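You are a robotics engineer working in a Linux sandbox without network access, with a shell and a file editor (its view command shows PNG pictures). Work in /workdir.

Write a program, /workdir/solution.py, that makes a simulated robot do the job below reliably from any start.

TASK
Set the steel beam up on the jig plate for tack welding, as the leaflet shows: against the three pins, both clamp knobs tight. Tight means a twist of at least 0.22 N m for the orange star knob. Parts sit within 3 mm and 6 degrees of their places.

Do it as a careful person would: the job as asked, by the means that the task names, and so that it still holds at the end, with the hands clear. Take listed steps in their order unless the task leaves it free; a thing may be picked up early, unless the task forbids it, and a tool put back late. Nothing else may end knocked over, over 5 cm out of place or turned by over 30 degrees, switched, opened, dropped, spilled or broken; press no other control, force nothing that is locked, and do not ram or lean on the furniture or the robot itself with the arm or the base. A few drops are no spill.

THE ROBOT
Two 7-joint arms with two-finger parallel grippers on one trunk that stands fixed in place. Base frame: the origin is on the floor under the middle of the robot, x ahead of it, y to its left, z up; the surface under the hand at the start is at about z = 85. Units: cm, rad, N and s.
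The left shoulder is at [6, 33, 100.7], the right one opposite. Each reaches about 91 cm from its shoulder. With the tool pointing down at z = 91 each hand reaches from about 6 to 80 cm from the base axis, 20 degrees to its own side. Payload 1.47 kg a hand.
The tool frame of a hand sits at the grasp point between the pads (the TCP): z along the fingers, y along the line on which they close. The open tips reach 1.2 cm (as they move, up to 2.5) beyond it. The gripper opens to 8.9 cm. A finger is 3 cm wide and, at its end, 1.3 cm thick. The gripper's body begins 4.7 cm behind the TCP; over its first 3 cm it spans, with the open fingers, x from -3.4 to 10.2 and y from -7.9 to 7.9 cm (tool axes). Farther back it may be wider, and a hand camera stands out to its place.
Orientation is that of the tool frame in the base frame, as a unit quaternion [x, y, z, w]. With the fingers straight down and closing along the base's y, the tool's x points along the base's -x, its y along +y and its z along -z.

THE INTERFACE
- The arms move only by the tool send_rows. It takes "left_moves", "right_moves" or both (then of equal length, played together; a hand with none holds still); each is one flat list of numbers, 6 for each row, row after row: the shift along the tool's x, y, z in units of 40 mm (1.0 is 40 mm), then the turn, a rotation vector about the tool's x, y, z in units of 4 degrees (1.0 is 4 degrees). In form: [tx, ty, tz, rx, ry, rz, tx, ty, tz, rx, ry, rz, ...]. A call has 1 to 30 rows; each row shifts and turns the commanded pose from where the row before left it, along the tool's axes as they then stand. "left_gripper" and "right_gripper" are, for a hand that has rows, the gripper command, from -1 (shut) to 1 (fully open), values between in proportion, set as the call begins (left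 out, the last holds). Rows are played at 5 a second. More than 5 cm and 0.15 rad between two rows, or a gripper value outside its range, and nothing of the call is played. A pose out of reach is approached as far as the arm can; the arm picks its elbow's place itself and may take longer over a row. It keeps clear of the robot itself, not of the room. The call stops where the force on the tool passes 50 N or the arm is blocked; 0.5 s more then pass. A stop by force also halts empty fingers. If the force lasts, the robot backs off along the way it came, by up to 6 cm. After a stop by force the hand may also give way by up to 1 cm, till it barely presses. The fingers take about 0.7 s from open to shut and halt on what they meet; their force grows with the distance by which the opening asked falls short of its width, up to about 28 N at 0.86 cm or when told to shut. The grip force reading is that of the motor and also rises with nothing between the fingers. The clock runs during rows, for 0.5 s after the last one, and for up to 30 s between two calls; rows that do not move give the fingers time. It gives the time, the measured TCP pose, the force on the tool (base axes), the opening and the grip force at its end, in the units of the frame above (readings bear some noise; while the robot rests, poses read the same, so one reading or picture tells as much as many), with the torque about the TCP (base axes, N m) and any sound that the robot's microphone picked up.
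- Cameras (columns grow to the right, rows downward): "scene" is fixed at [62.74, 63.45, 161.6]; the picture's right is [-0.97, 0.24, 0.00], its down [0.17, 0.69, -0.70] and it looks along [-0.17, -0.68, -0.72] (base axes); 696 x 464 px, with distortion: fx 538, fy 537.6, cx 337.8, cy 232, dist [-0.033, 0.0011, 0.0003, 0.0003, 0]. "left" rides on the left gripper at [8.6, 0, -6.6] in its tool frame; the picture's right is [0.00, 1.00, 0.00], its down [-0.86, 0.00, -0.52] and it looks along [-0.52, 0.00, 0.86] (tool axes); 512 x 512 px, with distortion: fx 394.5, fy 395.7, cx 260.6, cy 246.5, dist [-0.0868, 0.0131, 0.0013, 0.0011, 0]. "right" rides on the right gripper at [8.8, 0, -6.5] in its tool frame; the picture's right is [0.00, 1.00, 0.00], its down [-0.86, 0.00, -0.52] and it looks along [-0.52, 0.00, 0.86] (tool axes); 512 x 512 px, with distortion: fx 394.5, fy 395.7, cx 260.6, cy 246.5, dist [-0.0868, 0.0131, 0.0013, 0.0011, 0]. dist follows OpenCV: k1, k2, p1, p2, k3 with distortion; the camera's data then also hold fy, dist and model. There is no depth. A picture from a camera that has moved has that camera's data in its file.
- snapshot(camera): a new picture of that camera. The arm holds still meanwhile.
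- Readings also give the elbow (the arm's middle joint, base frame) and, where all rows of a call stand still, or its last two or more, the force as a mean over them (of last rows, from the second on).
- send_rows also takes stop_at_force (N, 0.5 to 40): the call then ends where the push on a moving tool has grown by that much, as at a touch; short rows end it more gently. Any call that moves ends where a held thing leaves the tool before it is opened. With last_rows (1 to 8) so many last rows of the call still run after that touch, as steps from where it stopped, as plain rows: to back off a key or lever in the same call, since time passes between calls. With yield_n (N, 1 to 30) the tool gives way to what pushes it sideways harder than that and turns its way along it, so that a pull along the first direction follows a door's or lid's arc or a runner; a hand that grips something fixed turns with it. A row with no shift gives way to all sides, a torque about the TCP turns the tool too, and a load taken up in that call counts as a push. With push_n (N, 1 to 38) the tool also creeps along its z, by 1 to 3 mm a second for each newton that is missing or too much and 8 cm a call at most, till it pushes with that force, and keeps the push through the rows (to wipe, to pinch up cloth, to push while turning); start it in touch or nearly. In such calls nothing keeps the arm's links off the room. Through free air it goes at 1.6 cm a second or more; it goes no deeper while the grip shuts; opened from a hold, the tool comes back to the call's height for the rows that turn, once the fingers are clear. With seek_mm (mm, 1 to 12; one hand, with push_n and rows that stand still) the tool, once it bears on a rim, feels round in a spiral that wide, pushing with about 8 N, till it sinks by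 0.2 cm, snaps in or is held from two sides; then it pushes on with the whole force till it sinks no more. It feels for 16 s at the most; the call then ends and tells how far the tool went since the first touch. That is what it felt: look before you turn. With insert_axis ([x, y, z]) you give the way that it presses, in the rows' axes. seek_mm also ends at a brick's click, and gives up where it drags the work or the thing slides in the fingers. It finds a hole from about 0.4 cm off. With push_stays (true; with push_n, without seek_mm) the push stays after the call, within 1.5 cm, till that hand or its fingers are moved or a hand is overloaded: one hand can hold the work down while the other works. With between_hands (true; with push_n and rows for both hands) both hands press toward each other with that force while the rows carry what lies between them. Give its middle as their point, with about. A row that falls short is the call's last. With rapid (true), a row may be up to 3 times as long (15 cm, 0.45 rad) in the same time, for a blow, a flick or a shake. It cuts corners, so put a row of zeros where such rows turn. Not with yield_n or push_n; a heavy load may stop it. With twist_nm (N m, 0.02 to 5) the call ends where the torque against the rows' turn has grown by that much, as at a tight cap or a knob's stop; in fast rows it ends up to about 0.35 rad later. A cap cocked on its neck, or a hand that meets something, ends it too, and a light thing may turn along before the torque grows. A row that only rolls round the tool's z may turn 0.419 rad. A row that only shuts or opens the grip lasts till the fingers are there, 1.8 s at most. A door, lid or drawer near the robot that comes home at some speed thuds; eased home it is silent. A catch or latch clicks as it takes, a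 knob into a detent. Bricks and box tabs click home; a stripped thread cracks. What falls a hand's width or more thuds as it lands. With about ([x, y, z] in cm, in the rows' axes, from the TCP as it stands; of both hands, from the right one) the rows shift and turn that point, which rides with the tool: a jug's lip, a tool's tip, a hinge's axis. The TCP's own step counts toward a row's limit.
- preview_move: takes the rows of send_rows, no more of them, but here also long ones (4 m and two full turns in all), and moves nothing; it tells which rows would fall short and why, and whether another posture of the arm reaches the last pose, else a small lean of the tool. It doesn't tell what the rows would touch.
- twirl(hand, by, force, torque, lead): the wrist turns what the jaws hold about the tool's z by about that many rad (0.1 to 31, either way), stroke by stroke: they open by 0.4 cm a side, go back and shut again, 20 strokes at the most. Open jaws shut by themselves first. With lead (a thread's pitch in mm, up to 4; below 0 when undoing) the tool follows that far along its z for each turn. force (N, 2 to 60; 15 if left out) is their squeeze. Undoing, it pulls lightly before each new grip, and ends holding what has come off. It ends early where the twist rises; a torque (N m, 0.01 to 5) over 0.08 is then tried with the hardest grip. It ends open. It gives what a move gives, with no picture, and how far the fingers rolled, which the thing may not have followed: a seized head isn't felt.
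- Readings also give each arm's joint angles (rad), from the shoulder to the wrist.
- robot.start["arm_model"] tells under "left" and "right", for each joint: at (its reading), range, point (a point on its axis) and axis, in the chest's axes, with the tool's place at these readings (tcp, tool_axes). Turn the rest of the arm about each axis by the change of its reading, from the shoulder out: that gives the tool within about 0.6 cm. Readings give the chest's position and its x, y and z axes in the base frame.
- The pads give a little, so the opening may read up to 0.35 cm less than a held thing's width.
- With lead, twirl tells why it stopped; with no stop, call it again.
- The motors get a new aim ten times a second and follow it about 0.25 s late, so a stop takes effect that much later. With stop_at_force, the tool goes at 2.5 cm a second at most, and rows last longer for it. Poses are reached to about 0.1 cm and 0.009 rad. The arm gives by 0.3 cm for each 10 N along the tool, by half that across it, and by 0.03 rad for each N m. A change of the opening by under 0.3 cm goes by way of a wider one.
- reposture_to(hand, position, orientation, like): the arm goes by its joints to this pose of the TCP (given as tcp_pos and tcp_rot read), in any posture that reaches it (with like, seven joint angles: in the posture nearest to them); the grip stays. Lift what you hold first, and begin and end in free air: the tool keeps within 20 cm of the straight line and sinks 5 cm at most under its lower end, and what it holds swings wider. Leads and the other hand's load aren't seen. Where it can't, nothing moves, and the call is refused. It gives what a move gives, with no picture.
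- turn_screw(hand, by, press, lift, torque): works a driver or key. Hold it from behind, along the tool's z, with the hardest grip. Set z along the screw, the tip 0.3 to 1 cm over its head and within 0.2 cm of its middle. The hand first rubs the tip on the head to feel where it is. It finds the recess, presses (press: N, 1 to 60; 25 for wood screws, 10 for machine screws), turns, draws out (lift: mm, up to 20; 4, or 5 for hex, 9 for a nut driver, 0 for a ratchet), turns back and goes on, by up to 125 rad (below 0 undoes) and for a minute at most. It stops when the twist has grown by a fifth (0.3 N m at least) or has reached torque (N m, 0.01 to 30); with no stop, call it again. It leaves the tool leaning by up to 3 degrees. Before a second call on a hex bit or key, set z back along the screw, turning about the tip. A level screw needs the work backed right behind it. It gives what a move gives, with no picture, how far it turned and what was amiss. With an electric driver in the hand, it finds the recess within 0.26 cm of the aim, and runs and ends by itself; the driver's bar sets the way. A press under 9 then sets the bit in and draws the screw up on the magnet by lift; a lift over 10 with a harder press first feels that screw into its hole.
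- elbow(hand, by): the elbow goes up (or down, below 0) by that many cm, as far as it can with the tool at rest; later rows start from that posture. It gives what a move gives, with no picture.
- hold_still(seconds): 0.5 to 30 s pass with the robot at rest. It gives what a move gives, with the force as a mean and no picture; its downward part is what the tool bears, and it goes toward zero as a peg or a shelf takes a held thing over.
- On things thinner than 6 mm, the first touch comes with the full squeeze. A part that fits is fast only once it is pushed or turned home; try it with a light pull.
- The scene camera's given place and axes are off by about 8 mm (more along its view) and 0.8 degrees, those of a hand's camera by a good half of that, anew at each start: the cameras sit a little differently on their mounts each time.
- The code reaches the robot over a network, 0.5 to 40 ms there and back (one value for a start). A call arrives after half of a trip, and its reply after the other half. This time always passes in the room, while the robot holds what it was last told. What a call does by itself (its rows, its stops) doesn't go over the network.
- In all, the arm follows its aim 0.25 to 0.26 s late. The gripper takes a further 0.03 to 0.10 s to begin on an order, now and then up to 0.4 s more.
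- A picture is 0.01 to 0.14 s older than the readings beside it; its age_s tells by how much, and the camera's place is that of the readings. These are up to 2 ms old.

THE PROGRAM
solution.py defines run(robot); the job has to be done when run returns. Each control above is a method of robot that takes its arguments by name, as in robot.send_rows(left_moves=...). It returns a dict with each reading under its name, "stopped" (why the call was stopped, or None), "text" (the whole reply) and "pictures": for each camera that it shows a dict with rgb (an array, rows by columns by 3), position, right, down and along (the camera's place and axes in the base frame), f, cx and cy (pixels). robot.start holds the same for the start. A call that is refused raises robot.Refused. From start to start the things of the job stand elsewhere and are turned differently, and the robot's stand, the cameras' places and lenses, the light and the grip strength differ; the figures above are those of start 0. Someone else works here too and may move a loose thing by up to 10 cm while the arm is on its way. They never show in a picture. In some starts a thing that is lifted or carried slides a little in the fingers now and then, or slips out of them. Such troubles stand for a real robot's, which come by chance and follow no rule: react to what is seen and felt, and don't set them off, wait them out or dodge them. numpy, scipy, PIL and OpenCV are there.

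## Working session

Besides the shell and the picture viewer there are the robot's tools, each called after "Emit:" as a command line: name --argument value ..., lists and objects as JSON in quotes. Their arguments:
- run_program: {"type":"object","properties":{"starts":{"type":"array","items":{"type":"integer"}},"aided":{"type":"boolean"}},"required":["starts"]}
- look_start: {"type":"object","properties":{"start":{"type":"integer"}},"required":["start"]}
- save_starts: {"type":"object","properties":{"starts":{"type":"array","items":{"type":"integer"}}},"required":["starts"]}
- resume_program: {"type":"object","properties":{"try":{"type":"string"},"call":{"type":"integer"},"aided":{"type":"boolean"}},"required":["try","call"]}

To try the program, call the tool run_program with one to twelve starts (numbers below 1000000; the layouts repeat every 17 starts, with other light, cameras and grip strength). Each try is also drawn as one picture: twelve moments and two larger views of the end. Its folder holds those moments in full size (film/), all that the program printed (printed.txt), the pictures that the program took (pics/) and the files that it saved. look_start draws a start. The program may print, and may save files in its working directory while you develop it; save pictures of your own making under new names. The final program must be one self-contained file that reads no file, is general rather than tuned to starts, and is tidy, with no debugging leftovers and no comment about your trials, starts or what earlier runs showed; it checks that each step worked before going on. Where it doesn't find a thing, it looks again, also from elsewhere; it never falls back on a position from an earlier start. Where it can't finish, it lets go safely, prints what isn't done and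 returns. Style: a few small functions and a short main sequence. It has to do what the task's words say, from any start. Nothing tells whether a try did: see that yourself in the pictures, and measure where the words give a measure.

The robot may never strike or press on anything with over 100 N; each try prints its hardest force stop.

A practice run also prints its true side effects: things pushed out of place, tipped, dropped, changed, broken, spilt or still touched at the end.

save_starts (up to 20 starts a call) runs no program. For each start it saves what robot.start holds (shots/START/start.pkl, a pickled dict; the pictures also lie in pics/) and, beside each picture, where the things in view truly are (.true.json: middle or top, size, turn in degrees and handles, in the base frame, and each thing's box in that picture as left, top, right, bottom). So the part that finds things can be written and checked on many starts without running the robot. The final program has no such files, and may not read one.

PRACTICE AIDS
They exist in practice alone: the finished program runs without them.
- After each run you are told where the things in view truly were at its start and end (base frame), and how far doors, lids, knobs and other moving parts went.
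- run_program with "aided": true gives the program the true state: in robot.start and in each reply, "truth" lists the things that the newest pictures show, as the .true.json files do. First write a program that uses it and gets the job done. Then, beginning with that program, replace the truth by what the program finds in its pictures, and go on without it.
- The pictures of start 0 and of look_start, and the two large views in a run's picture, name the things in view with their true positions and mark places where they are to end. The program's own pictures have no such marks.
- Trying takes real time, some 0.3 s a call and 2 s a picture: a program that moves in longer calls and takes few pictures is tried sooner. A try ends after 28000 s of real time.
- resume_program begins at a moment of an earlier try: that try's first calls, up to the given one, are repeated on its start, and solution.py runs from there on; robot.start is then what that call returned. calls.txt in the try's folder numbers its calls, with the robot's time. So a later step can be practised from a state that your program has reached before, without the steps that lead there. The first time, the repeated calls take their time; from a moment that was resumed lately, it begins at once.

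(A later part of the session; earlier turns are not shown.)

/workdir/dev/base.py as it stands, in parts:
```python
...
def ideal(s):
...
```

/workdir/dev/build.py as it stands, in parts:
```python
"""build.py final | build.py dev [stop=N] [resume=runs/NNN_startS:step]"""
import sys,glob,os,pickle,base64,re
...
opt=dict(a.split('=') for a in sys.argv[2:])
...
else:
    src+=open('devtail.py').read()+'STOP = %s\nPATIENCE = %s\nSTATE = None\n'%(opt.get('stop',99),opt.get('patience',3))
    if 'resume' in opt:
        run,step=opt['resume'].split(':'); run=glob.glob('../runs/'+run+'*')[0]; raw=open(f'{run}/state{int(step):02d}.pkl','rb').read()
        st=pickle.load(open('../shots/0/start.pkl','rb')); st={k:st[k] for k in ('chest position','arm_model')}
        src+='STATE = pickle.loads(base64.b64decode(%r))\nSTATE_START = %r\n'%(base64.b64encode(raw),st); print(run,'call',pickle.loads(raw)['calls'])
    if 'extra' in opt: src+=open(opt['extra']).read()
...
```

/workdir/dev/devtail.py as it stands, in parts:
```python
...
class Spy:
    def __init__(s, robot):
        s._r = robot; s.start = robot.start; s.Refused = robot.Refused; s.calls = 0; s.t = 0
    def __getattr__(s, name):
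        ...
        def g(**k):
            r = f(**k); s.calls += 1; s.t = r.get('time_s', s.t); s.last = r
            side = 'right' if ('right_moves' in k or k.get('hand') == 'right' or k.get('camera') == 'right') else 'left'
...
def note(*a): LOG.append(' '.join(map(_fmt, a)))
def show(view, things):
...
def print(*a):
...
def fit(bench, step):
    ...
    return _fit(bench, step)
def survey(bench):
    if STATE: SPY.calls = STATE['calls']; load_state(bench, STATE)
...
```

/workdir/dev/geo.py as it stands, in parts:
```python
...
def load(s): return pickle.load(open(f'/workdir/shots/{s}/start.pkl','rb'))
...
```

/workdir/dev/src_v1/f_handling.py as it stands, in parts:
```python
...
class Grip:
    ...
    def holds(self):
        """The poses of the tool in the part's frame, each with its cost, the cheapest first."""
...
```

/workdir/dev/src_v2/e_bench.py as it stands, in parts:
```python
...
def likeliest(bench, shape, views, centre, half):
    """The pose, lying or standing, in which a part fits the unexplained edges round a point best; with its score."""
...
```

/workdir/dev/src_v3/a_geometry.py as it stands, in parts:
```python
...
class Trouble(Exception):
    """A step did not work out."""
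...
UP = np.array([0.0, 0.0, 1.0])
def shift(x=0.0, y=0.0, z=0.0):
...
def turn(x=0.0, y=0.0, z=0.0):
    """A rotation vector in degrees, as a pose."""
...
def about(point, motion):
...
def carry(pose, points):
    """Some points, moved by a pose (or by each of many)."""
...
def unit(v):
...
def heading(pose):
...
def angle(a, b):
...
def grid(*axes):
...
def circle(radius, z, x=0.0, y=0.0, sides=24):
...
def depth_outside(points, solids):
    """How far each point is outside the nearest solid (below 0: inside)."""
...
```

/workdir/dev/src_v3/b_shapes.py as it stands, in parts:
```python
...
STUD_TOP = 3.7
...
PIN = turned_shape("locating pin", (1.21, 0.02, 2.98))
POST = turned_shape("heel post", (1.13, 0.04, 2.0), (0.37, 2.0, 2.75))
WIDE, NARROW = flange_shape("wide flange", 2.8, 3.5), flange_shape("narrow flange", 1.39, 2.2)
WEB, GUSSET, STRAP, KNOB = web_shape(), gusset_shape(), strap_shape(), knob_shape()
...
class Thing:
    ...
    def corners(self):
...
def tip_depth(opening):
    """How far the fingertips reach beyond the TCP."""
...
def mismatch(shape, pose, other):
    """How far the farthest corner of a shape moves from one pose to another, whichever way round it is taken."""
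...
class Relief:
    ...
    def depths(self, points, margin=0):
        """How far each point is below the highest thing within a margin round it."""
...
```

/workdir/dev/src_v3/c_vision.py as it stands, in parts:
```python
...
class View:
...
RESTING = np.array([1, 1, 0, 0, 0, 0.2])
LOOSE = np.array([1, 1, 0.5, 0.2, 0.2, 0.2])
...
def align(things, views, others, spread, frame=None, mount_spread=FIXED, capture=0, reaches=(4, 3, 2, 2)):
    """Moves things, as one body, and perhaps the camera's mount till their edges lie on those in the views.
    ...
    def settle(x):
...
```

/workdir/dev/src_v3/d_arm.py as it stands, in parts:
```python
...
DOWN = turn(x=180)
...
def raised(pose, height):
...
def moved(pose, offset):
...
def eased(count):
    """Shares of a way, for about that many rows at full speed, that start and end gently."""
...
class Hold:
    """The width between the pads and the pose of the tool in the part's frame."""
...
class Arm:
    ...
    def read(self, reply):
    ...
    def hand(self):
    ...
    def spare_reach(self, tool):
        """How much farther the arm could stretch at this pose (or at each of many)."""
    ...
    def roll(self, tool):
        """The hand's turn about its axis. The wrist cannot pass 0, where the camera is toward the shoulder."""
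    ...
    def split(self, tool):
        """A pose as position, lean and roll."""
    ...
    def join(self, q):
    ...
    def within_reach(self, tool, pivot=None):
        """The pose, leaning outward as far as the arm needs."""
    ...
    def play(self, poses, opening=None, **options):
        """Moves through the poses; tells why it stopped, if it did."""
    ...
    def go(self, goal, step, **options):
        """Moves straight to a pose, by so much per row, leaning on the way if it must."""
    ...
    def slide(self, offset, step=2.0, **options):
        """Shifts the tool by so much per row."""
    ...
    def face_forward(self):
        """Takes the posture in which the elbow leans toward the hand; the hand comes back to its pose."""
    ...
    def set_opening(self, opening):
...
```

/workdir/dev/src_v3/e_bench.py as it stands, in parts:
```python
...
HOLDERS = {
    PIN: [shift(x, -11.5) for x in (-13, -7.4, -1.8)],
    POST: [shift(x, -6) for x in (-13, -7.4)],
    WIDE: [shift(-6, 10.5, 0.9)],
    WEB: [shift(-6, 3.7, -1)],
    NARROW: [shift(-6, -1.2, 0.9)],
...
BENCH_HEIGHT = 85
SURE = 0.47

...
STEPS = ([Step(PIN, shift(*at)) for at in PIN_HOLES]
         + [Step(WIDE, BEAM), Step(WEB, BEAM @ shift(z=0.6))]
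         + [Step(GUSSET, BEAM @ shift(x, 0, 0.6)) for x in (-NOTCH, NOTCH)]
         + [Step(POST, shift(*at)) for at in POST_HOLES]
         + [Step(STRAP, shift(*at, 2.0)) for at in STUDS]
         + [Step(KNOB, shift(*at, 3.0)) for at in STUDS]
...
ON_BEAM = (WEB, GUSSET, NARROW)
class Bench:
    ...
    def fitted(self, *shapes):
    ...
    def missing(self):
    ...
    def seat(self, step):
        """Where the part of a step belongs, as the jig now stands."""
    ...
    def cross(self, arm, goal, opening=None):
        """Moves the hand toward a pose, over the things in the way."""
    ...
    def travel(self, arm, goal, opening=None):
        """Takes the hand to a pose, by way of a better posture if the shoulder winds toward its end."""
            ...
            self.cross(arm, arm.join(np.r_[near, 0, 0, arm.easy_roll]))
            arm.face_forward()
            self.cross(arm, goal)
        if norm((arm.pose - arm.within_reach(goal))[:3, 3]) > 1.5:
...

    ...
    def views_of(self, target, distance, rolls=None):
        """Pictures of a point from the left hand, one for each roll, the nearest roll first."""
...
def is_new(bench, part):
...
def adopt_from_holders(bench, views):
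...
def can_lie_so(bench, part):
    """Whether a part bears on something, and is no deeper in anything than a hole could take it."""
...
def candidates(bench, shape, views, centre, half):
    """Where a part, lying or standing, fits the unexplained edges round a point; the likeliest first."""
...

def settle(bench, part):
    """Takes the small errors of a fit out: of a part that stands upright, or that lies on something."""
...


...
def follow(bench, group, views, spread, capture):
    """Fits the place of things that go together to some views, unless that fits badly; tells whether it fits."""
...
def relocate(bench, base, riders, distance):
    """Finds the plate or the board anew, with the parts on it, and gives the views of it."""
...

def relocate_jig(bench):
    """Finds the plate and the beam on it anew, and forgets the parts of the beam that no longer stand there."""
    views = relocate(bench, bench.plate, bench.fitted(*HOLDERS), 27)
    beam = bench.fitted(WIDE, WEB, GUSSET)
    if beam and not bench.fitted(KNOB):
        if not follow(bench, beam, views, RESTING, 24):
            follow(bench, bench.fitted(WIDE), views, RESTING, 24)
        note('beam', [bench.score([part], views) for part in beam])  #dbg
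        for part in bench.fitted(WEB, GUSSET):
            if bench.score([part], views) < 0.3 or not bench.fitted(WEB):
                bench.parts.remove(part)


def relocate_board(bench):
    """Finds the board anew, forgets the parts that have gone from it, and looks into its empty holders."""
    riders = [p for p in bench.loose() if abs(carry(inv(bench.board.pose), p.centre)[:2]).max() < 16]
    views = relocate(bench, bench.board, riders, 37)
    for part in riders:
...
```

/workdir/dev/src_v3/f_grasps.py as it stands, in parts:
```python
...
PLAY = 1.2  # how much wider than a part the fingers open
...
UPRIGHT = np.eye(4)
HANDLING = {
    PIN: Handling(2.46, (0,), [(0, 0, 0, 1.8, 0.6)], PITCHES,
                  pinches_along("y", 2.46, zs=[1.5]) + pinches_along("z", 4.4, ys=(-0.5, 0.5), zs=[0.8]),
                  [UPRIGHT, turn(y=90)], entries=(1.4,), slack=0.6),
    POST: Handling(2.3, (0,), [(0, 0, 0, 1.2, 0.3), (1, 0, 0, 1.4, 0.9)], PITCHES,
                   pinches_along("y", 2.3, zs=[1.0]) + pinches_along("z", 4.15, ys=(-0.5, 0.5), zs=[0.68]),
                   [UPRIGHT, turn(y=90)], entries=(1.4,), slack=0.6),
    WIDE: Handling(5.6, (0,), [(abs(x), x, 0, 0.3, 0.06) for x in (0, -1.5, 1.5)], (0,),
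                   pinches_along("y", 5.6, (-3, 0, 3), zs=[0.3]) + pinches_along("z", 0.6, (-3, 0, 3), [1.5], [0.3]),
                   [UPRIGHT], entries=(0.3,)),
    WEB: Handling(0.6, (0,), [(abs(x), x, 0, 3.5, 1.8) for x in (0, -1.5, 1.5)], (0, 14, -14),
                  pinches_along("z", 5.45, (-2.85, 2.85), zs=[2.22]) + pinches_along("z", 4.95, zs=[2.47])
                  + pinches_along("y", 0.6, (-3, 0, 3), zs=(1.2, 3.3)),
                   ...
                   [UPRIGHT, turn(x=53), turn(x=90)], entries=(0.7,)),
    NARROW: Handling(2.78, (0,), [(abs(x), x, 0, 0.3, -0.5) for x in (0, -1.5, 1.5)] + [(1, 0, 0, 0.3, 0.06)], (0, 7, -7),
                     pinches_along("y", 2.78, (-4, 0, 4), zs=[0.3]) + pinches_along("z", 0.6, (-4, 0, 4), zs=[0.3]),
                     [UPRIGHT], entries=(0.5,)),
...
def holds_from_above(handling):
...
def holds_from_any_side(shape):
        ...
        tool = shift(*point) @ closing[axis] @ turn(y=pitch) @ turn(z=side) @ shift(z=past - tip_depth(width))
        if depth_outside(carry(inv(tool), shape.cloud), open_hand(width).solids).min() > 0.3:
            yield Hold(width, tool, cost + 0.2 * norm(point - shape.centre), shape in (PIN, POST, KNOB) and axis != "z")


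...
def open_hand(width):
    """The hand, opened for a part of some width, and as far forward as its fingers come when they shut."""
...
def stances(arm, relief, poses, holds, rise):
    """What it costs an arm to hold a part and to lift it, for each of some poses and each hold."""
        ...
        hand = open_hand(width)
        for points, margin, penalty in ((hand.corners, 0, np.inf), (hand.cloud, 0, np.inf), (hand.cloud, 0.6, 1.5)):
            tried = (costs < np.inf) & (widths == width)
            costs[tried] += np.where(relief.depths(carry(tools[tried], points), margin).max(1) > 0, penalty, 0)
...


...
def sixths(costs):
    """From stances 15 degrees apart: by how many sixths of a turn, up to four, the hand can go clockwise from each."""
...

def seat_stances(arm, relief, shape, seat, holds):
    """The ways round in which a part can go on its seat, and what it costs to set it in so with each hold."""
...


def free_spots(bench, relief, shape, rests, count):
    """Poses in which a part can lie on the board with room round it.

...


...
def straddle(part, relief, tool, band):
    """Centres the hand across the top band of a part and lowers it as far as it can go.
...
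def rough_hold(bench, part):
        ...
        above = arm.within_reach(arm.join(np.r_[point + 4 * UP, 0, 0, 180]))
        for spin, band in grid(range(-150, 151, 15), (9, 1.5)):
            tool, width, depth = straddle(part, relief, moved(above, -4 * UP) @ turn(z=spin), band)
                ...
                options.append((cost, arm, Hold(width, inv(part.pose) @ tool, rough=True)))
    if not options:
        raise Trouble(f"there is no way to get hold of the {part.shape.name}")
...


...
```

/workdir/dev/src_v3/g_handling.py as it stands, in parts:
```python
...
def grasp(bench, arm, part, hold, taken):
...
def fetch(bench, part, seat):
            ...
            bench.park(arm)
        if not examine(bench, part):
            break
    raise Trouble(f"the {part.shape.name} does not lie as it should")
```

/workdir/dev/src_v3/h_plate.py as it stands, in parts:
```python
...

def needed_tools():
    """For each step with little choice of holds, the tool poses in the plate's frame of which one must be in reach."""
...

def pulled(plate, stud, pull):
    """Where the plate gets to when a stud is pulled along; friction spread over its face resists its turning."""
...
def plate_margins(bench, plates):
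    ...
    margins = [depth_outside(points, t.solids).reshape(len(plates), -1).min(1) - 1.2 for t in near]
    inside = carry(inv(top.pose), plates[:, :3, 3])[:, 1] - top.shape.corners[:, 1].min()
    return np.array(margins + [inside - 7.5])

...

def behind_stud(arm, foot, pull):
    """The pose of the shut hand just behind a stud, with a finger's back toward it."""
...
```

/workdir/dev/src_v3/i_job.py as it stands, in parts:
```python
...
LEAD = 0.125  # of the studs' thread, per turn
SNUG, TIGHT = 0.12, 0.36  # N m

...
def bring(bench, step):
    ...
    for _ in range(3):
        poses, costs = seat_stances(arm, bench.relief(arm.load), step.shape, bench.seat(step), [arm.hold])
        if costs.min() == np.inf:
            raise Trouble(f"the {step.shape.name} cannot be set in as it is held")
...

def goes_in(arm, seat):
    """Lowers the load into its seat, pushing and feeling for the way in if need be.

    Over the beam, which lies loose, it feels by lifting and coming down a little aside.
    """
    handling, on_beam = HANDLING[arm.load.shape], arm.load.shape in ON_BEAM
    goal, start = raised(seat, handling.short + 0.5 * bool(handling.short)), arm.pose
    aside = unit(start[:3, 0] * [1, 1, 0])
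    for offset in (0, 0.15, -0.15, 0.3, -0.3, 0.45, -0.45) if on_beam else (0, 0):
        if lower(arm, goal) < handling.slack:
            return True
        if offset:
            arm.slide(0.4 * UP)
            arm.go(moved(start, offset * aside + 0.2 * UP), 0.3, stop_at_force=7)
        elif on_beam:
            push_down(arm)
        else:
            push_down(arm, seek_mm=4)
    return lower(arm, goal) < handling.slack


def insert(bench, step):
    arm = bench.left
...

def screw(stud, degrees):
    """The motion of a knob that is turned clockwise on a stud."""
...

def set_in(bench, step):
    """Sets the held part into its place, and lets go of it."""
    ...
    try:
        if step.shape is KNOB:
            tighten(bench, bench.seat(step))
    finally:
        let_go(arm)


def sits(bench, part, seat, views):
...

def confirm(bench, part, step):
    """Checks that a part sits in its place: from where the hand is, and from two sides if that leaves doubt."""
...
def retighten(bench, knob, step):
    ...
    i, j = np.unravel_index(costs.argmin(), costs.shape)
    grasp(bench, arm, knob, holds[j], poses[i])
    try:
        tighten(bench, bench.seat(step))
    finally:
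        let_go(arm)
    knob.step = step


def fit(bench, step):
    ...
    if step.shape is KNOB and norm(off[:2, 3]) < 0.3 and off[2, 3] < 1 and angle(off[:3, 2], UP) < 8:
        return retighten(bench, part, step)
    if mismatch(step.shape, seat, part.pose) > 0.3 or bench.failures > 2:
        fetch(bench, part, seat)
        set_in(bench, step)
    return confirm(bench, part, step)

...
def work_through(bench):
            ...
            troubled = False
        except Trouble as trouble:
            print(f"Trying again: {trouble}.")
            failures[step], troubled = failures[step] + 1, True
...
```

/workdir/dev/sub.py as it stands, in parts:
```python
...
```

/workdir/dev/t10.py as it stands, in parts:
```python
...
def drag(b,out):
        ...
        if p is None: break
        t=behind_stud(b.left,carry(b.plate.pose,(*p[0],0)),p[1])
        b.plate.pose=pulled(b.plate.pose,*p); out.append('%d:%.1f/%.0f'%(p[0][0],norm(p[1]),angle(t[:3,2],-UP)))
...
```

```bash
cd /workdir/dev; ./lg 019_start23 | sed -n '/step 11/,/step 13/p' | cut -c1-170 | head -60; ./lg 019_start26 | sed -n '/step 13/,$p' | cut -c1-150 | head -50
```

```text
=== step 11 star knob call 252 t 506.30 cpu 82.51
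plan star knob left 3.15 width 3.35 final [ 39.77  -6.46  90.22 -13.99   0.65 136.8 ] NoneType
take star knob [-0.02  0.07  0.  ] 0.71
gripped [ 0.02 -0.02  0.06] 3.36 [ 0.2  0.1 -0.1] False
load [-0.13  0.03  0.19] [0.02 1.   0.  ] px 1.60 0.48 0.75
lined up [-0.04 -0.04  0.55] [ 0.    0.29 -0.17] False
lower [-0.15 -0.08  0.69] [-0.6 -0.4  0. ] True
stroke 120.10 [-0.07  0.1   0.65] [-2.7 -1.7 -2.5] [-0.04  0.02  0.  ] 3.36 None
stroke 119.81 [-0.01 -0.33  0.75] [ 0.7 -3.3  0.6] [ 0.09 -0.01  0.05] 3.38 None
stroke 120.36 [-0.02 -0.15  0.5 ] [-3.2  1.7 -2.9] [0.08 0.03 0.01] 3.35 None
stroke 119.90 [-0.04 -0.15  0.65] [-0.9 -1.3  0.8] [-0.03 -0.03  0.02] 3.36 None
stroke 120.24 [-0.07 -0.16  0.65] [-9.1  2.5  0.3] [ 0.05 -0.09  0.03] 3.37 None
stroke 120.48 [-0.   -0.28  0.45] [-7.2  2.4  0.3] [0.07 0.03 0.  ] 3.32 None
stroke 120.33 [ 0.   -0.35  0.47] [ 5.1 -3.1  1. ] [0.07 0.12 0.02] 3.33 None
stroke 120.40 [-0.07 -0.04  0.31] [ 1.7 -4.6  0.1] [0.07 0.01 0.04] 3.31 None
stroke 119.76 [-0.03 -0.24  0.37] [ 5.6 -5.6 -0.2] [0.05 0.05 0.01] 3.31 None
stroke 119.59 [-0.03 -0.25  0.32] [-1.8 -2.2 -2.1] [-0.07 -0.26  0.  ] 3.32 None
stroke 120.05 [-0.05 -0.12  0.15] [-1.2 -3.8 -1.7] [-0.05 -0.02  0.04] 3.35 None
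stroke 120.09 [-0.03 -0.22  0.24] [-0.1  0.3 -0.1] [ 0.1  -0.03  0.03] 3.29 None
stroke 119.93 [-0.09  0.02  0.13] [-2.9 -2.8 -0.5] [-0.21 -0.1   0.02] 3.30 None
stroke 120.20 [ 0.   -0.31  0.22] [ 3.1 -6.3  0.3] [ 0.07 -0.23  0.01] 3.24 None
stroke 119.63 [ 0.01 -0.37  0.05] [ 0.1 -3.5 -0.4] [ 0.03 -0.29  0.  ] 3.25 None
stroke 120.31 [-0.03 -0.24 -0.09] [-4.   3.4 -0.5] [-0.01  0.03  0.02] 3.24 None
stroke 58.02 [ 0.09 -0.07  0.18] [0.3 0.  0.3] [ 0.03 -0.03 -0.05] 3.31 stopped in row 10 (left hand): the torque grew by the amount asked; the commanded pose is now the 
stroke 25.96 [ 0.05 -0.13  0.17] [ 1.5 -1.6  0.3] [ 0.14 -0.05 -0.15] 3.27 stopped in row 15 (left hand): the torque grew by the amount asked; the commanded pose is now t
stroke 5.38 [0.04 0.08 0.05] [ 1.2 -1.9  0.8] [ 0.29  0.1  -0.06] 3.30 stopped in row 5 (left hand): the torque grew by the amount asked; the commanded pose is now the me
stroke 5.07 [-0.04  0.01 -0.11] [-0.5 -0.4 -1.1] [-0.33 -0.22 -0.08] 3.22 stopped in row 4 (left hand): the torque grew by the amount asked; the commanded pose is now the
stroke 4.48 [0.08 0.07 0.05] [ 1.8 -0.9  0.1] [ 0.32  0.21 -0.23] 3.24 stopped in row 4 (left hand): the torque grew by the amount asked; the commanded pose is now the me
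stroke 1.51 [-0.    0.02  0.01] [4.5 1.  0.5] [-0.05  0.11 -0.29] 3.27 stopped in row 3 (left hand): the torque grew by the amount asked; the commanded pose is now the me
stroke 2.11 [-0.01  0.03  0.06] [2.3 0.3 0.4] [ 0.02  0.14 -0.29] 3.26 stopped in row 3 (left hand): the torque grew by the amount asked; the commanded pose is now the me
stroke 2.00 [0.02 0.04 0.04] [-3.1  1.5  1.2] [-0.17 -0.23 -0.21] 3.24 stopped in row 4 (left hand): the torque grew by the amount asked; the commanded pose is now the me
stroke 2.39 [ 0.    0.05 -0.04] [ 1.4 -1.1  0.4] [ 0.26  0.21 -0.19] 3.24 stopped in row 3 (left hand): the torque grew by the amount asked; the commanded pose is now the
stroke 1.98 [ 0.08  0.11 -0.13] [ 1.3 -0.1 -0.7] [ 0.    0.12 -0.2 ] 3.25 stopped in row 3 (left hand): the torque grew by the amount asked; the commanded pose is now the
stroke 1.97 [-0.03  0.04  0.05] [-1.6  0.3  0.7] [ 0.28  0.   -0.17] 3.25 stopped in row 3 (left hand): the torque grew by the amount asked; the commanded pose is now the
stroke 1.10 [ 0.05  0.1  -0.05] [ 0.1 -0.8  0.2] [ 0.27  0.13 -0.21] 3.23 stopped in row 3 (left hand): the torque grew by the amount asked; the commanded pose is now the
stroke 1.11 [-0.02  0.04  0.03] [-0.9  0.1  0. ] [ 0.29  0.1  -0.22] 3.25 stopped in row 3 (left hand): the torque grew by the amount asked; the commanded pose is now the
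stroke 0.63 [-0.05  0.03  0.01] [2.3 0.2 0. ] [-0.06  0.14 -0.24] 3.22 stopped in row 3 (left hand): the torque grew by the amount asked; the commanded pose is now the me
stroke 1.10 [-0.02  0.03 -0.03] [-1.6  0.1 -0.4] [ 0.33  0.2  -0.2 ] 3.22 stopped in row 3 (left hand): the torque grew by the amount asked; the commanded pose is now the
PRINT Trying again: the star knob does not get tight.
relocate jig plate [73.91 14.12 86.9 ] 58.52 0.88
beam (0.79 0.71 0.49 0.48)
relocate parts board [ 51.29 -12.32  87.  ] -135.08 0.96
candidates star knob ((0.78 [73.45  8.58 91.16]) (0.77 [73.45  8.6  91.27]))
examine star knob [73.42  8.56 91.2 ] tilt 0.00 0.74 True
=== step 11 star knob call 422 t 918.50 cpu 109.92
take star knob [-0.05 -0.    0.  ] 0.59
gripped [-0.01  0.09 -0.01] 3.36 [1.2 0.2 0.2] False
stroke 0.45 [-0.06 -0.03 -0.02] [-1.   0.9  0.6] [-0.04 -0.14 -0.13] 3.36 stopped in row 2 (left hand): the torque grew by the amount asked; the commanded pose is now the
stroke 0.46 [-0.06 -0.04 -0.02] [-1.5  0.4 -0.5] [-0.13 -0.02 -0.21] 3.36 stopped in row 3 (left hand): the torque grew by the amount asked; the commanded pose is now the
stroke 0.58 [-0.06 -0.02  0.06] [-1.4  0.2  0.3] [ 0.38  0.02 -0.22] 3.35 stopped in row 3 (left hand): the torque grew by the amount asked; the commanded pose is now the
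stroke 0.93 [-0.03 -0.03  0.13] [0.2 1.  0.9] [-0.35 -0.05 -0.13] 3.38 stopped in row 3 (left hand): the torque grew by the amount asked; the commanded pose is now the me
stroke 1.94 [-0.02 -0.06 -0.02] [-1.2  2.9  0.8] [-0.26 -0.04 -0.15] 3.38 stopped in row 3 (left hand): the torque grew by the amount asked; the commanded pose is now the
stroke 0.46 [-0.02 -0.04 -0.05] [-0.3 -0.7  0.1] [ 0.11  0.05 -0.23] 3.32 stopped in row 2 (left hand): the torque grew by the amount asked; the commanded pose is now the
stroke 0.81 [-0.01 -0.05  0.  ] [-0.6 -1.   0.1] [-0.21  0.08 -0.15] 3.31 stopped in row 3 (left hand): the torque grew by the amount asked; the commanded pose is now the
stroke 0.92 [-0.03 -0.04  0.03] [-0.8 -0.2  1.2] [-0.22 -0.05 -0.06] 3.28 stopped in row 3 (left hand): the torque grew by the amount asked; the commanded pose is now the
stroke 0.47 [-0.04 -0.03 -0.04] [0.  1.4 0.8] [ 0.05  0.04 -0.31] 3.32 stopped in row 3 (left hand): the torque grew by the amount asked; the commanded pose is now the me
=== step 12 star knob call 458 t 978.90 cpu 111.32
plan star knob left 3.74 width 3.35 final [ 32.67 -13.76  90.22 -13.    -5.19 172.09] NoneType
take star knob [ 0.04 -0.02  0.  ] 0.65
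gripped [ 0.07 -0.05 -0.04] 3.33 [ 0.5 -0.8  0.1] False
=== step 13 narrow flange call 1428 t 3468.10 cpu 554.22
plan narrow flange left 0.33 width 2.78 final [ 54.56  -0.12  89.86  -0.    -0.   259.59] NoneType
take narrow flange [ 0.06 -0.04  0.  ] 0.68
gripped [ 0.01 -0.1   0.03] 2.77 [-1.4  0.4  0.6] False
load [ 0.1  -0.03  0.08] [-0.    0.21 -0.15] px 4.88 0.41 0.77
lined up [-0.02  0.02  0.34] [0.32 0.36 0.08] False
lower [-0.08  0.01  0.41] [ 0.4 -0.4 -2.3] True
push {} [68.86 21.07 92.42] [-0.8  0.4  6.6]
lower [ 0.02 -0.03  0.43] [ 0.   0.3 -0.4] True
lower [0.11 0.25 0.43] [ 0.6 -0.3 -2.1] True
lower [-0.01  0.    0.44] [ 0.4 -0.1 -2.7] True
lower [0.04 0.29 0.43] [ 0.4 -0.8 -1.3] True
lower [-0.02 -0.29  0.42] [-0.2 -0.6 -2.1] True
lower [0.12 0.38 0.44] [ 0.1 -0.1 -1.3] True
lower [-0.09 -0.38  0.4 ] [ 0.2 -0.4 -2.3] True
load [ 0.03  0.01 -0.01] [-0.   -0.24 -0.02] px 1.16 0.75 0.79
lined up [-0.08 -0.03  0.22] [-0.44  0.02 -0.24] False
lower [ 0.11 -0.03  0.43] [ 0.2  1.2 -1.1] True
push {} [69.07 21.01 92.43] [-0.1  0.3  7.3]
lower [ 0.18 -0.08  0.43] [-0.5  0.5  0. ] True
lower [0.07 0.05 0.41] [ 0.5 -0.2 -1.3] True
lower [-0.02 -0.09  0.45] [-0.4  0.8 -1. ] True
lower [0.   0.17 0.44] [-1.1  0.7 -1.9] True
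lower [-0.08 -0.34  0.4 ] [ 0.3 -0.6 -2.1] True
lower [-0.03  0.36  0.47] [-0.7 -1.1 -1.8] True
lower [-0.07 -0.47  0.42] [-0.6 -0.5 -1.5] True
PRINT Trying again: the narrow flange does not go in.
lay down [-4.75 -1.73  0.9 ] [ 53.33  -0.71  89.91  -0.18   0.11 275.65]
load [ 0.02 -0.01 -0.04] [-0.    0.12 -0.17] px 1.29 0.77 0.87
lower [ 0.07 -0.06 -0.03] [ 0.  -1.3 -2.2] True
relocate jig plate [72.27 20.52 86.9 ] 79.74 0.88
relocate parts board [51.25 -5.23 87.  ] -134.64 0.97
candidates narrow flange ((0.75 [53.42 -0.67 88.14]) (0.75 [53.42 -0.67 88.14]))
examine narrow flange [53.35 -0.63 88.05] tilt 11.01 0.78 True
=== step 13 narrow flange call 1519 t 3634.30 cpu 589.36
plan narrow flange left 4.01 width 2.78 final [ 53.59  -1.12  90.4   11.87   5.82 275.15] NoneType
take narrow flange [-0.01 -0.01  0.  ] 0.80
gripped [ 0.01 -0.01 -0.03] 2.88 [ 0.6 -0.5 -0.4] False
load [-0.02 -0.06  0.07] [ 0.01 -1.18  0.21] px 2.65 0.44 0.74
lined up [ 0.   -0.01  0.36] [ 0.05 -0.38 -0.22] False
lower [ 0.08 -0.01  0.02] [-0.1  1.2 -2.4] True
confirm narrow flange [-0.03  0.07 -0.17] [-0.03  0.48  0.07] 0.88
relocate jig plate [72.25 20.52 86.9 ] 79.75 0.84
final (0.83 0.81 0.71 0.52 0.57 0.41 0.55 0.45 0.40 0.53 0.63 0.14 0.32 0.63) 0.58
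PRINT Stopped: the beam has moved off the pins.
end t 3665.20 calls 1539 real 7346.41 cpu 595.60
```

```bash
cd /workdir/dev; cat > e3.py <<'E'
from sub import *
# ---- bench
between('e_','def settle(bench, part):','def survey(bench):','''def resting_poses(bench, part):
    """The poses near a part's fitted one in which it would stand upright or lie flat."""
    shape, relief, poses = part.shape, bench.relief(part), []
    for rest in (UPRIGHT, DOWN, *HANDLING[shape].rests):
        pose = max(part.pose @ shape.symmetries, key=lambda p: p[2, :3] @ rest[2, :3])
        up = pose[:3, :3] @ rest[2, :3]
        if angle(up, UP) < 12:
            pose = about(part.centre, turn(*unit(np.cross(up, UP)) * angle(up, UP))) @ pose
            cloud = carry(pose, shape.cloud)
            sunk = min(relief.depths(cloud[cloud[:, 2] < cloud[:, 2].min() + 0.05]), key=abs)
            poses.append(raised(pose, sunk * (abs(sunk) < 0.5)))
    return poses


def examine(bench, part):
    """Fits a loose part's pose to views from two sides, at rest if that fits nearly as well; tells how well it fits."""
    views = bench.views_of(part.centre, 17 + part.shape.radius, (110, 250))
    for capture in (12, 0):
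        align([part], views, bench.things, LOOSE, capture=capture)
    fits = [(bench.score([part], views), 0.06, part.pose)]
    for part.pose in resting_poses(bench, part):
        align([part], views, bench.things, RESTING)
        fits.append((bench.score([part], views), 0, part.pose))
    score, _, part.pose = max(fits, key=lambda fit: fit[0] - fit[1])
    note('examine', part.shape.name, part.centre, 'tilt', angle(part.pose[:3, 2], UP), [f[0] for f in fits], can_lie_so(bench, part))  #dbg
    show(views[-1], bench.things)  #dbg
    return score * can_lie_so(bench, part)


def adopt_from_anywhere(bench, views, centre, half):
    """Examines the likeliest places of the missing parts round a point; gives those left in doubt, with their scores."""
    doubtful = []
    for shape in bench.missing():
        examined = []
        for score, part in candidates(bench, shape, views, centre, half):
            if score < LIKELY or shape not in bench.missing() or len(examined) == 4:
                break
            if is_new(bench, part) and all(mismatch(shape, part.pose, pose) > 1 for pose in examined):
                examined.append(part.pose)
                bench.parts.append(part)
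                if (score := examine(bench, part)) < (SURE if shape is KNOB else CERTAIN):
                    doubtful.append((score, bench.parts.pop()))
    return doubtful


def search_bench(bench, near):
    """Looks for the missing parts round a point, then square by square; after a whole round it takes the likeliest."""
    top, doubtful = bench.scenery[0].pose, []
    first = carry(top, carry(inv(top), near).clip((-38, -14, 1), (12, 14, 1)))
    squares = sorted(carry(top, grid((-38, -16, 6), (-9, 9), [1])), key=lambda c: norm(c - near))
    for rolls in ((60, 140, 220, 300), (50, 110, 180, 250, 310)):
        for centre in [first] + squares:
            if bench.missing():
                doubtful += adopt_from_anywhere(bench, bench.views_of(centre, 30, rolls), centre, 16)
        for score, part in sorted(doubtful, key=lambda found: -found[0]):
            if score > LIKELY and part.shape in bench.missing() and is_new(bench, part):
                bench.parts.append(part)
    if bench.missing():
        raise Trouble("not to be seen: " + ", ".join(shape.name for shape in bench.missing()))


''')
sub('e_','SURE = 0.47','GONE, LIKELY, SURE, CERTAIN = 0.27, 0.41, 0.47, 0.54  # shares of a thing\'s edges that the pictures show',
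 '            arm.face_forward()\n','            with contextlib.suppress(self.robot.Refused):\n                arm.face_forward()\n')
between('e_','def relocate_jig(bench):',None,'''def relocate_jig(bench):
    """Finds the plate and the beam on it anew, and forgets the parts that no longer sit there."""
    views = relocate(bench, bench.plate, bench.fitted(*HOLDERS), 27)
    beam = bench.fitted(WIDE, *ON_BEAM)
    if beam and not follow(bench, beam, views, RESTING, 0 if bench.fitted(KNOB) else 24):
        follow(bench, bench.fitted(WIDE), views, RESTING, 24)
    note('jig', [(part.shape.name[-4:], bench.score([part], views)) for part in bench.fitted(*HOLDERS)])  #dbg
    for part in bench.fitted(NARROW) if bench.fitted(KNOB) else bench.fitted(*HOLDERS):
        if bench.score([part], views) < GONE:
            bench.parts.remove(part)


def relocate_board(bench):
    """Finds the board anew, and looks into its empty holders."""
    riders = [p for p in bench.loose() if abs(carry(inv(bench.board.pose), p.centre)[:2]).max() < 16]
    adopt_from_holders(bench, relocate(bench, bench.board, riders, 37))
''')
sub('g_','        if not examine(bench, part):\n','        if examine(bench, part) < LIKELY:\n')
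# ---- grasps
sub('f_','''for x in (0, -1.5, 1.5)], (0,),
''','''for x in (0, -1.5, 1.5)], (0, 7, -7, 14, -14),
''','(0, 14, -14),\n','(0, 14, -14, 26, -26),\n','(0, 7, -7),\n','(0, 7, -7, 14, -14),\n',
'''        if depth_outside(carry(inv(tool), shape.cloud), open_hand(width).solids).min() > 0.3:
''','''        pads = carry(tool, grid(np.arange(-1.5, 1.6, 0.3), [width / 2 - 0.25, 0.25 - width / 2], [tip_depth(width) - 0.45]))
        if (depth_outside(pads, shape.solids).reshape(-1, 2).min(0).max() < 0
                and depth_outside(carry(inv(tool), shape.cloud), open_hand(width).solids).min() > 0.3):
''',
'(hand.cloud, 0, np.inf), (hand.cloud, 0.6, 1.5)):','(hand.cloud, 0, np.inf), (hand.cloud, 0.2, 2), (hand.cloud, 0.6, 1.5)):',
'''        for points, margin, penalty in ((hand.corners, 0, np.inf), ''','''        for points, margin, penalty in ((hand.corners, 0, np.inf),
                                        ''')
between('f_','def seat_stances(','def free_spots','''def seat_stances(arm, relief, shape, seat, holds, lenient=False):
    """The ways round in which a part can go on its seat, and what it costs to set it in so with each hold."""
    handling = HANDLING[shape]
    poses = seat @ (PIN if shape is KNOB else shape).symmetries
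    low, high = (handling.short + 0.3,) * 2 if lenient else (handling.short, handling.entries[0] + 0.4)
    costs = stances(arm, relief, raised(poses, low), holds, high - low)
    if shape is KNOB:
        costs += np.array([np.inf, 0.6, 0.3, 0.1, 0])[sixths(costs)] + [8 * (hold.tool[2, 2] > -0.998) for hold in holds]
    return poses, costs


''')
between('f_','        for spin, band in grid(range(-150, 151, 15), (9, 1.5)):','    if not options:','''        for band in (9, 1.5):
            pinches = [straddle(part, relief, moved(above, -4 * UP) @ turn(z=spin), band) for spin in range(-150, 151, 15)]
            narrowest = min(width for _, width, _ in pinches)
            options += [(0.6 * width - 0.5 * narrowest - min(depth, 2) + 0.15 * norm(point - part.centre)
                         + angle(tool[:3, 2], -UP) / 20 + 0.3 * bench.failures * bench.dice.random(),
                         arm, Hold(width, inv(part.pose) @ tool, rough=True))
                        for tool, width, depth in pinches if depth > 0.3 and arm.spare_reach(tool) > 0.4]
''')
# ---- plate
between('h_','def needed_tools():','def pulled(','''HOOK = 2.4  # the fingers' opening round a stud


@functools.cache
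def needed_tools(step):
    """The tool poses in the plate's frame of which one must be in reach for a step."""
    poses, lean = raised(step.place, HANDLING[step.shape].entries[0] + 0.4) @ step.shape.symmetries, 1 if step.shape is KNOB else 27
    tools = np.concatenate([poses @ hold.tool for hold in holds_from_above(HANDLING[step.shape])])
    return tools[-tools[:, 2, 2] > np.cos(np.radians(lean))]


def shortfall(arm, plates, wanted):
    """For poses of the plate, by how much the tool poses that the job needs lack some spare reach, in all."""
    return sum((wanted - arm.spare_reach(plates[..., None, :, :] @ needed_tools(step)).max(-1)).clip(0)
               for step in STEPS if step.shape not in (PIN, POST))


''')
sub('h_','''    inside = carry(inv(top.pose), plates[:, :3, 3])[:, 1] - top.shape.corners[:, 1].min()
    return np.array(margins + [inside - 7.5])''','''    overhang = top.shape.corners[:, 1].min() - carry(inv(top.pose) @ plates, rim)[..., 1].min(1)
    return np.array(margins + [1.0 - overhang])''')
between('h_','def behind_stud(',None,'''def over_stud(arm, stud, pull):
    """The pose of the hand round the top of a stud, with a pad toward the pull and leaning as far as the whole pull needs."""
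    tools = [shift(*stud) @ turn(z=np.degrees(np.arctan2(pull[1], pull[0])) + side) @ DOWN @ shift(z=1 - tip_depth(HOOK))
             for side in (90, -90)]
    tool = min(tools, key=lambda t: abs(arm.roll(t) - 180) + 0.2 * abs(arm.roll(t) - arm.roll(arm.pose)))
    for offset in (3 * UP, pull + unit(pull)):
        tool = moved(arm.within_reach(moved(tool, offset), stud + offset), -offset)
    return tool


def pull_stud(bench, stud, pull):
    """Puts the fingers over a stud and draws it along with one pad, making up for what the arm gives."""
    arm, way = bench.left, unit(pull)
    tool = over_stud(arm, carry(bench.plate.pose, (*stud, STUD_TOP - 1.2)), pull)
    bench.travel(arm, raised(tool, 4), HOOK)
    if not arm.go(tool, 0.6, stop_at_force=8):
        start, sent = arm.pose, 0
        for _ in range(3):
            left_to_go = (pull + 1.1 * way - (arm.pose - start)[:3, 3]) * [1, 1, 0]
            if norm(left_to_go) < 0.4 or arm.slide(left_to_go, 0.5):
                break
            sent += left_to_go
        note('pulled', arm.force, (arm.pose - start)[:3, 3], arm.split(arm.pose))  #dbg
        arm.slide((arm.pose - start)[:3, 3] - sent - 0.8 * way if norm(arm.force) > 15 else -0.8 * way, 0.6)
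    arm.go(raised(arm.pose, 5), 2)
''')
# ---- job
sub('i_','SNUG, TIGHT = 0.12, 0.36  # N m','TIGHT = 0.35  # N m',
 'bench.seat(step), [arm.hold])\n','bench.seat(step), [arm.hold], lenient=True)\n',
 '''        except Trouble as trouble:
            print(f"Trying again''','''        except (Trouble, bench.robot.Refused) as trouble:
            print(f"Trying again''')
between('i_','def goes_in(','def insert(','''def goes_in(arm, seat):
    """Lowers the load into its seat, pushing and feeling for the way in if need be.

    Over the beam, as long as that lies loose, it feels by lifting and coming down a little aside.
    """
    handling, start = HANDLING[arm.load.shape], arm.pose
    goal, loose = raised(seat, handling.short + 0.5 * bool(handling.short)), arm.load.shape in (WEB, GUSSET)
    if lower(arm, goal) < handling.slack:
        return True
    push_down(arm, **{} if loose else {"seek_mm": 4})
    for offset in np.vstack([circle(r, 0.2, sides=4) for r in (0.16, 0.32)]) if loose else ():
        if lower(arm, goal) < handling.slack:
            return True
        arm.slide(0.4 * UP)
        arm.go(moved(start, seat[:3, :3] @ offset), 0.3, stop_at_force=7)
    return lower(arm, goal) < handling.slack


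''')
between('i_','def screw(stud, degrees):','def set_in(','''def twirl_down(arm):
    """Runs the held knob down its stud with the wrist alone; tells whether it got tight."""
    for _ in range(5):
        reply = arm.read(arm.robot.twirl(hand=arm.side, by=31, force=25, torque=TIGHT, lead=10 * LEAD))
        if "torque asked for" in (reply["stopped"] or ""):
            return True
    return False


def wind_down(bench, stud):
    """Runs the held knob down its stud by strokes of a leaning hand; tells whether two in a row found it tight."""
    arm, knob, stops = bench.left, bench.left.load, 0
    first = shift(*stud[:2], knob.pose[2, 3]) @ turn(z=heading(knob.pose))
    span = 60 * max(1, sixths(stances(arm, bench.relief(knob), first @ PIN.symmetries, [arm.hold], 0))[0, 0])
    for _ in range(10 * 360 // span):
        start = arm.pose
        stopped = arm.play([about(stud, turn(z=-span * share)) @ start for share in eased(span / 6)],
                           twist_nm=TIGHT, push_n=4, insert_axis=(-start[2, :3]).tolist())
        went = (heading(start @ inv(arm.pose)) + 20) % 360 - 20
        note('stroke', went, arm.load.pose[:3, 3] - stud, arm.force, arm.torque, arm.opening, (stopped or '')[:60])  #dbg
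        stops = stops + 1 if stopped and (went < 15 or not stops) else 0
        if stops == 2:
            return True
        arm.set_opening(arm.hold.width + PLAY)
        first = raised(first, max(-LEAD * went / 360, stud[2] - first[2, 3]))
        arm.play([first @ turn(z=-went * (1 - share)) @ arm.hold.tool for share in eased(went / 7.5)])
        arm.play([first @ arm.hold.tool])
        arm.set_opening(0)
    return False


def tighten(bench, step):
    """Screws the held knob tight, and lets go of it."""
    arm = bench.left
    try:
        if not (twirl_down(arm) if angle(arm.pose[:3, 2], -UP) < 4 else wind_down(bench, bench.seat(step)[:3, 3])):
            raise Trouble("the star knob does not get tight")
    finally:
        let_go(arm)


''')
sub('i_','''    try:
        if step.shape is KNOB:
            tighten(bench, bench.seat(step))
    finally:
        let_go(arm)
''','''    tighten(bench, step) if step.shape is KNOB else let_go(arm)
''','''    grasp(bench, arm, knob, holds[j], poses[i])
    try:
        tighten(bench, bench.seat(step))
    finally:
        let_go(arm)
    knob.step = step
''','''    if costs[i, j] == np.inf:
        raise Trouble("the star knob is out of reach")
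    grasp(bench, arm, knob, holds[j], poses[i])
    tighten(bench, step)
''','''        return retighten(bench, part, step)
    if mismatch''','''        retighten(bench, part, step)
    elif mismatch''','    return confirm(bench, part, step)','    confirm(bench, part, step)')
sub('t10.py','t=behind_stud(b.left,carry(b.plate.pose,(*p[0],0)),p[1])','t=over_stud(b.left,carry(b.plate.pose,(*p[0],2.5)),p[1])')
sub('devtail.py',"            r = f(**k); s.calls += 1;","            if time.time() - s.t0 > CAP: note('PRINT out of real time'); raise SystemExit\n            r = f(**k); s.calls += 1;","s.calls = 0; s.t = 0","s.calls = 0; s.t = 0; s.t0 = time.time()")
sub('build.py',"'STOP = %s\\nPATIENCE = %s\\nSTATE = None\\n'%(opt.get('stop',99),opt.get('patience',3))","'STOP = %s\\nPATIENCE = %s\\nCAP = %s\\nSTATE = None\\n'%(opt.get('stop',99),opt.get('patience',3),opt.get('cap',3000))")
E
python e3.py && (OMP_NUM_THREADS=1 python t10.py 0 1 2 3 4 5 6 7 > /tmp/a.txt 2>&1 & OMP_NUM_THREADS=1 python t10.py 8 9 10 11 12 13 14 15 > /tmp/b.txt 2>&1; wait; cat /tmp/a.txt /tmp/b.txt | sed 's/pi://g; s/po://g')
```

```text
0  short 0.0 moved 0.0 -0 gap 4.0 0s | 14 7 7 fl:0 we:0 gu:14 gu:7 0 20 st:0 st:0 kn:0x4 kn:0x4 fl:0 12s
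1  short 0.0 moved 0.0 0 gap 3.4 0s | 0 0 0 fl:0 we:0 gu:7 gu:7 7 0 st:0 st:0 kn:0x4 kn:0x4 fl:0 8s
2 -5:5.0/9 -5:3.0/1 short 0.0 moved 6.8 15 gap 3.2 5s | 20 14 14 fl:14 we:14 gu:20 gu:7 0 0 st:0 st:0 kn:0x4 kn:0x4 fl:14 7s
3 5:3.0/0 short 0.0 moved 2.3 -7 gap 5.0 3s | 14 7 14 fl:7 we:14 gu:14 gu:7 0 0 st:0 st:0 kn:0x4 kn:0x4 fl:14 7s
4 5:5.0/2 -5:3.0/3 short 0.0 moved 6.5 -4 gap 3.3 8s | 20 14 14 fl:r14HO we:17 gu:26 gu:26 0 0 st:0 st:7 kn:0x4 kn:0x4 fl:14 13s
5 -5:1.5/21 5:1.5/4 5:1.5/4 5:1.5/1 short 10.4 moved 2.7 2 gap 1.4 11s | 7 0 20 fl:r0>(-6,-11)0 we:9 gu:0ROUGH gu:26 26 7 st:r7>(7,6)24 st:0 kn:20x1 kn:0x4 fl:7 15s
6 -5:5.0/5 5:3.0/5 short 0.0 moved 6.5 -5 gap 3.7 6s | 0 0 0 fl:r0HO we:0 gu:14 gu:14 0 7 st:0 st:0 kn:0x4 kn:0x4 fl:0 12s
7 5:5.0/5 short 0.0 moved 4.2 10 gap 2.6 3s | 0 0 0 fl:0 we:0 gu:7 gu:7 0 7 st:0 st:0 kn:0x4 kn:0x4 fl:0 6s
8 -5:5.0/11 5:5.0/0 short 0.0 moved 8.1 -0 gap 3.3 7s | 14 7 14 fl:r0HO we:14 gu:20 gu:14 0 0 st:0 st:0 kn:0x4 kn:0x4 fl:7 21s
9 -5:3.0/6 -5:5.0/0 short 0.0 moved 6.7 -16 gap 3.2 6s | 0 0 0 fl:7 we:0 gu:7 gu:7 0 14 st:0 st:0 kn:0x4 kn:0x4 fl:0 7s
10 -5:3.0/3 short 0.0 moved 2.4 7 gap 3.0 4s | 20 7 14 fl:7 we:14 gu:20 gu:7 0 0 st:0 st:0 kn:0x4 kn:0x4 fl:14 8s
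11  short 0.0 moved 0.0 0 gap 6.3 0s | 0 0 0 fl:0 we:0 gu:7 gu:7 0 14 st:0 st:0 kn:0x4 kn:0x4 fl:0 7s
12  short 0.0 moved 0.0 0 gap 4.6 0s | 7 0 0 fl:0 we:0 gu:7 gu:7 14 0 st:0 st:0 kn:0x4 kn:0x4 fl:0 8s
13  short 0.0 moved 0.0 -0 gap 5.5 0s | 0 0 0 fl:0 we:0 gu:7 gu:7 7 0 st:0 st:0 kn:0x4 kn:0x4 fl:0 8s
14 -5:3.0/1 short 0.0 moved 2.7 5 gap 4.1 4s | 20 7 14 fl:0 we:14 gu:20 gu:7 0 14 st:0 st:0 kn:0x4 kn:0x4 fl:7 7s
15  short 0.0 moved 0.0 -0 gap 4.0 0s | 14 0 14 fl:0 we:0 gu:14 gu:7 0 0 st:0 st:0 kn:0x4 kn:0x4 fl:0 8s
```

```bash
cd /workdir/dev; cat > t28.py <<'E'
from base import *
import base; base.note=lambda *a:0
from t10 import drag
b=ideal(5); P0=b.plate.pose
for k in range(2):
    print('plate',b.plate.pose[:2,3],heading(b.plate.pose))
    for i in (5,9):
        step=STEPS[i]; h=HANDLING[step.shape]
        import dataclasses
        hs=dataclasses.replace(h,pitches=(20,26,32,38,44,50),pinches=h.pinches[:1])
        print(step.shape.name,[(round(angle(H.tool[:3,2],-UP)),round(float(b.left.spare_reach(b.plate.pose@raised(step.place,h.entries[0]+.4)@step.shape.symmetries@H.tool).max()),1), round(float(b.left.spare_reach(b.plate.pose@raised(step.place,h.short)@step.shape.symmetries@H.tool).max()),1)) for H in holds_from_above(hs)])
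    o=[]; drag(b,o)
E
OMP_NUM_THREADS=1 python t28.py; ./lg 017_start5 | grep -v '^relocate\|^take\|^gripped\|^lined\|^load' | sed -n '12,70p' | cut -c1-140
```

```text
plate [78.  17.1] 133.0
gusset [(20, -4.6, -3.7), (26, -3.4, -2.5), (32, -2.2, -1.3), (38, -1.0, -0.3), (44, -0.0, 0.7), (50, 0.9, 1.5)]
clamp strap [(20, -14.9, -14.5), (26, -16.6, -16.2), (32, -18.2, -17.9), (38, -19.8, -19.5), (44, -21.4, -21.1), (50, -22.9, -22.6), (20, -4.2, -3.8), (26, -2.8, -2.4), (32, -1.4, -1.1), (38, -0.2, 0.0), (44, 0.8, 1.1), (50, 1.8, 2.0)]
plate [75.33 16.47] 134.99103907893206
gusset [(20, -3.1, -2.1), (26, -1.9, -1.0), (32, -0.9, -0.0), (38, 0.1, 0.9), (44, 1.1, 1.8), (50, 1.9, 2.5)]
clamp strap [(20, -12.1, -11.7), (26, -13.7, -13.3), (32, -15.3, -14.9), (38, -16.8, -16.4), (44, -18.2, -18.0), (50, -19.6, -19.4), (20, -2.1, -1.7), (26, -0.9, -0.5), (32, 0.3, 0.7), (38, 1.4, 1.7), (44, 2.4, 2.7), (50, 3.3, 3.5)]
short 9.45
pull ((-5 -2.50) [-4.7  -1.71  0.  ]) expect [71.46 20.58 86.91] 133.76
short 3.33
pull ((5 -2.50) [-0.26  1.48  0.  ]) expect [71.44 21.52 86.91] 137.20
short 2.81
pull ((-5 -2.50) [1.15 0.96 0.  ]) expect [72.52 21.82 86.91] 138.49
short 3.74
pull ((5 -2.50) [-2.82 -1.03  0.  ]) expect [70.37 21.21 86.91] 145.84
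short 2.03
=== step 0 locating pin call 79 t 214.00 cpu 56.09
plan locating pin left 0.03 width 2.46 final [ 62.84   8.53  90.08  -0.    -0.   248.55] NoneType
lower [ 0.01 -0.05 -0.06] [-2.4 -1.1  5.6] False
confirm locating pin [ 0.04 -0.04 -0.01] [-0.91 -1.72 -0.  ] 0.76
=== step 1 locating pin call 94 t 239.20 cpu 58.42
plan locating pin left 0.01 width 2.46 final [ 58.88   4.56  90.08  -0.    -0.   253.54] NoneType
lower [ 0.01 -0.12  0.75] [-0.9 -1.4 -1.2] True
seek {'seek_mm': 4} [-0.   -0.1  -0.28] [ 0.1 -1.5  0. ]
lower [-0.01 -0.11 -0.29] [-1.6 -0.3  3. ] False
confirm locating pin [0.07 0.01 0.02] [-0.9  -1.26  0.  ] 0.79
=== step 2 locating pin call 110 t 267.50 cpu 61.10
plan locating pin left 1.52 width 2.46 final [ 54.59   0.38  90.39   7.06 -12.09 244.14] NoneType
lower [ 0.03 -0.03  0.07] [ 1.2 -0.6  5.1] False
confirm locating pin [0.03 0.   0.1 ] [-0.92 -0.66  0.  ] 0.80
=== step 3 wide flange call 127 t 293.30 cpu 63.50
plan wide flange right 7.20 width 5.60 final [ 72.47 -13.05  90.11  -0.    -0.   208.63] ndarray
lay down [ -6.73 -12.63   0.  ] [ 56.58   3.83  89.25  -0.    -0.   189.2 ]
lower [ 0.07 -0.13  0.02] [-1.1 -2.  -1.3] True
examine wide flange [57.59  4.75 87.31] tilt 0.00 0.92
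plan wide flange left 0.21 width 5.60 final [57.59  4.75 89.21  0.    0.   74.44] NoneType
lower [-0.02  0.44 -0.06] [ 1.1 -0.1  2.4] False
slide [ 0.39  3.42 -0.03] [6.9 3.9 1.8] False
slide [-0.22  3.45 -0.04] [ 2.3 -0.1 -0.1] True
confirm wide flange [-0.03  0.02 -0.21] [ 0.05  1.65 -0.03] 0.81
=== step 4 web call 162 t 374.50 cpu 76.19
plan web left 3.88 width 0.60 final [ 68.24  -6.69  90.23  -6.33  -6.39 257.79] NoneType
PRINT Trying again: the jig plate is not where it was.
lay down [-1.72 -7.9   0.55] [ 57.41  -2.07  91.8    0.61  -0.1  119.28]
lower [-0.03  0.06 -0.04] [ 0.2 -1.  -1.3] True
likeliest web 0.68 [57.37 -1.96 89.73]
examine web [57.4  -1.9  89.74] tilt 0.00 0.68
plan web left 0.52 width 0.60 final [ 57.4   -1.9   91.78  -0.    -0.   119.61] NoneType
lower [ 0.06 -0.06  0.09] [-0.4 -0.3 -3.2] True
slide [-0.06  4.12  1.05] [-0.5 -0.7 -1.8] False
slide [-0.58  4.13  1.05] [-1.1 -0.4 -0.6] False
confirm web [-0.01  0.07  0.01] [1.61 1.23 0.12] 0.56
=== step 5 gusset call 216 t 508.60 cpu 124.57
plan gusset left 2.73 width 0.60 final [ 62.98 -20.26  91.56 -13.95 -14.33 178.82] NoneType
lower [-0.01  0.04  0.53] [ 0.4 -1.1  0.2] True
seek {} [0.05 0.1  2.37] [-1.7  0.3  9.7]
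lower [0.07 0.13 0.52] [-1.2 -1.2  0.1] True
seek {'seek_mm': 2} [0.07 0.12 2.29] [0.1 1.1 7.3]
lower [0.11 0.07 0.49] [ 0.3 -0.8  3. ] True
lower [0.16 0.05 0.68] [ 1.   1.3 -0.2] True
seek {} [0.2  0.15 2.3 ] [1.1 2.5 8.9]
lower [0.35 0.27 0.32] [0.3 1.1 3.2] True
seek {'seek_mm': 2} [0.42 0.67 1.7 ] [1.2 2.1 3.4]
lower [ 0.43  0.68 -0.3 ] [-0.5  1.1  6.7] False
confirm gusset [ 0.07 -0.06  0.  ] [-0.33  0.03  1.47] 0.16
confirm gusset [-0.07 -0.06 -0.04] [-1.28  0.32  1.09] 0.16
```

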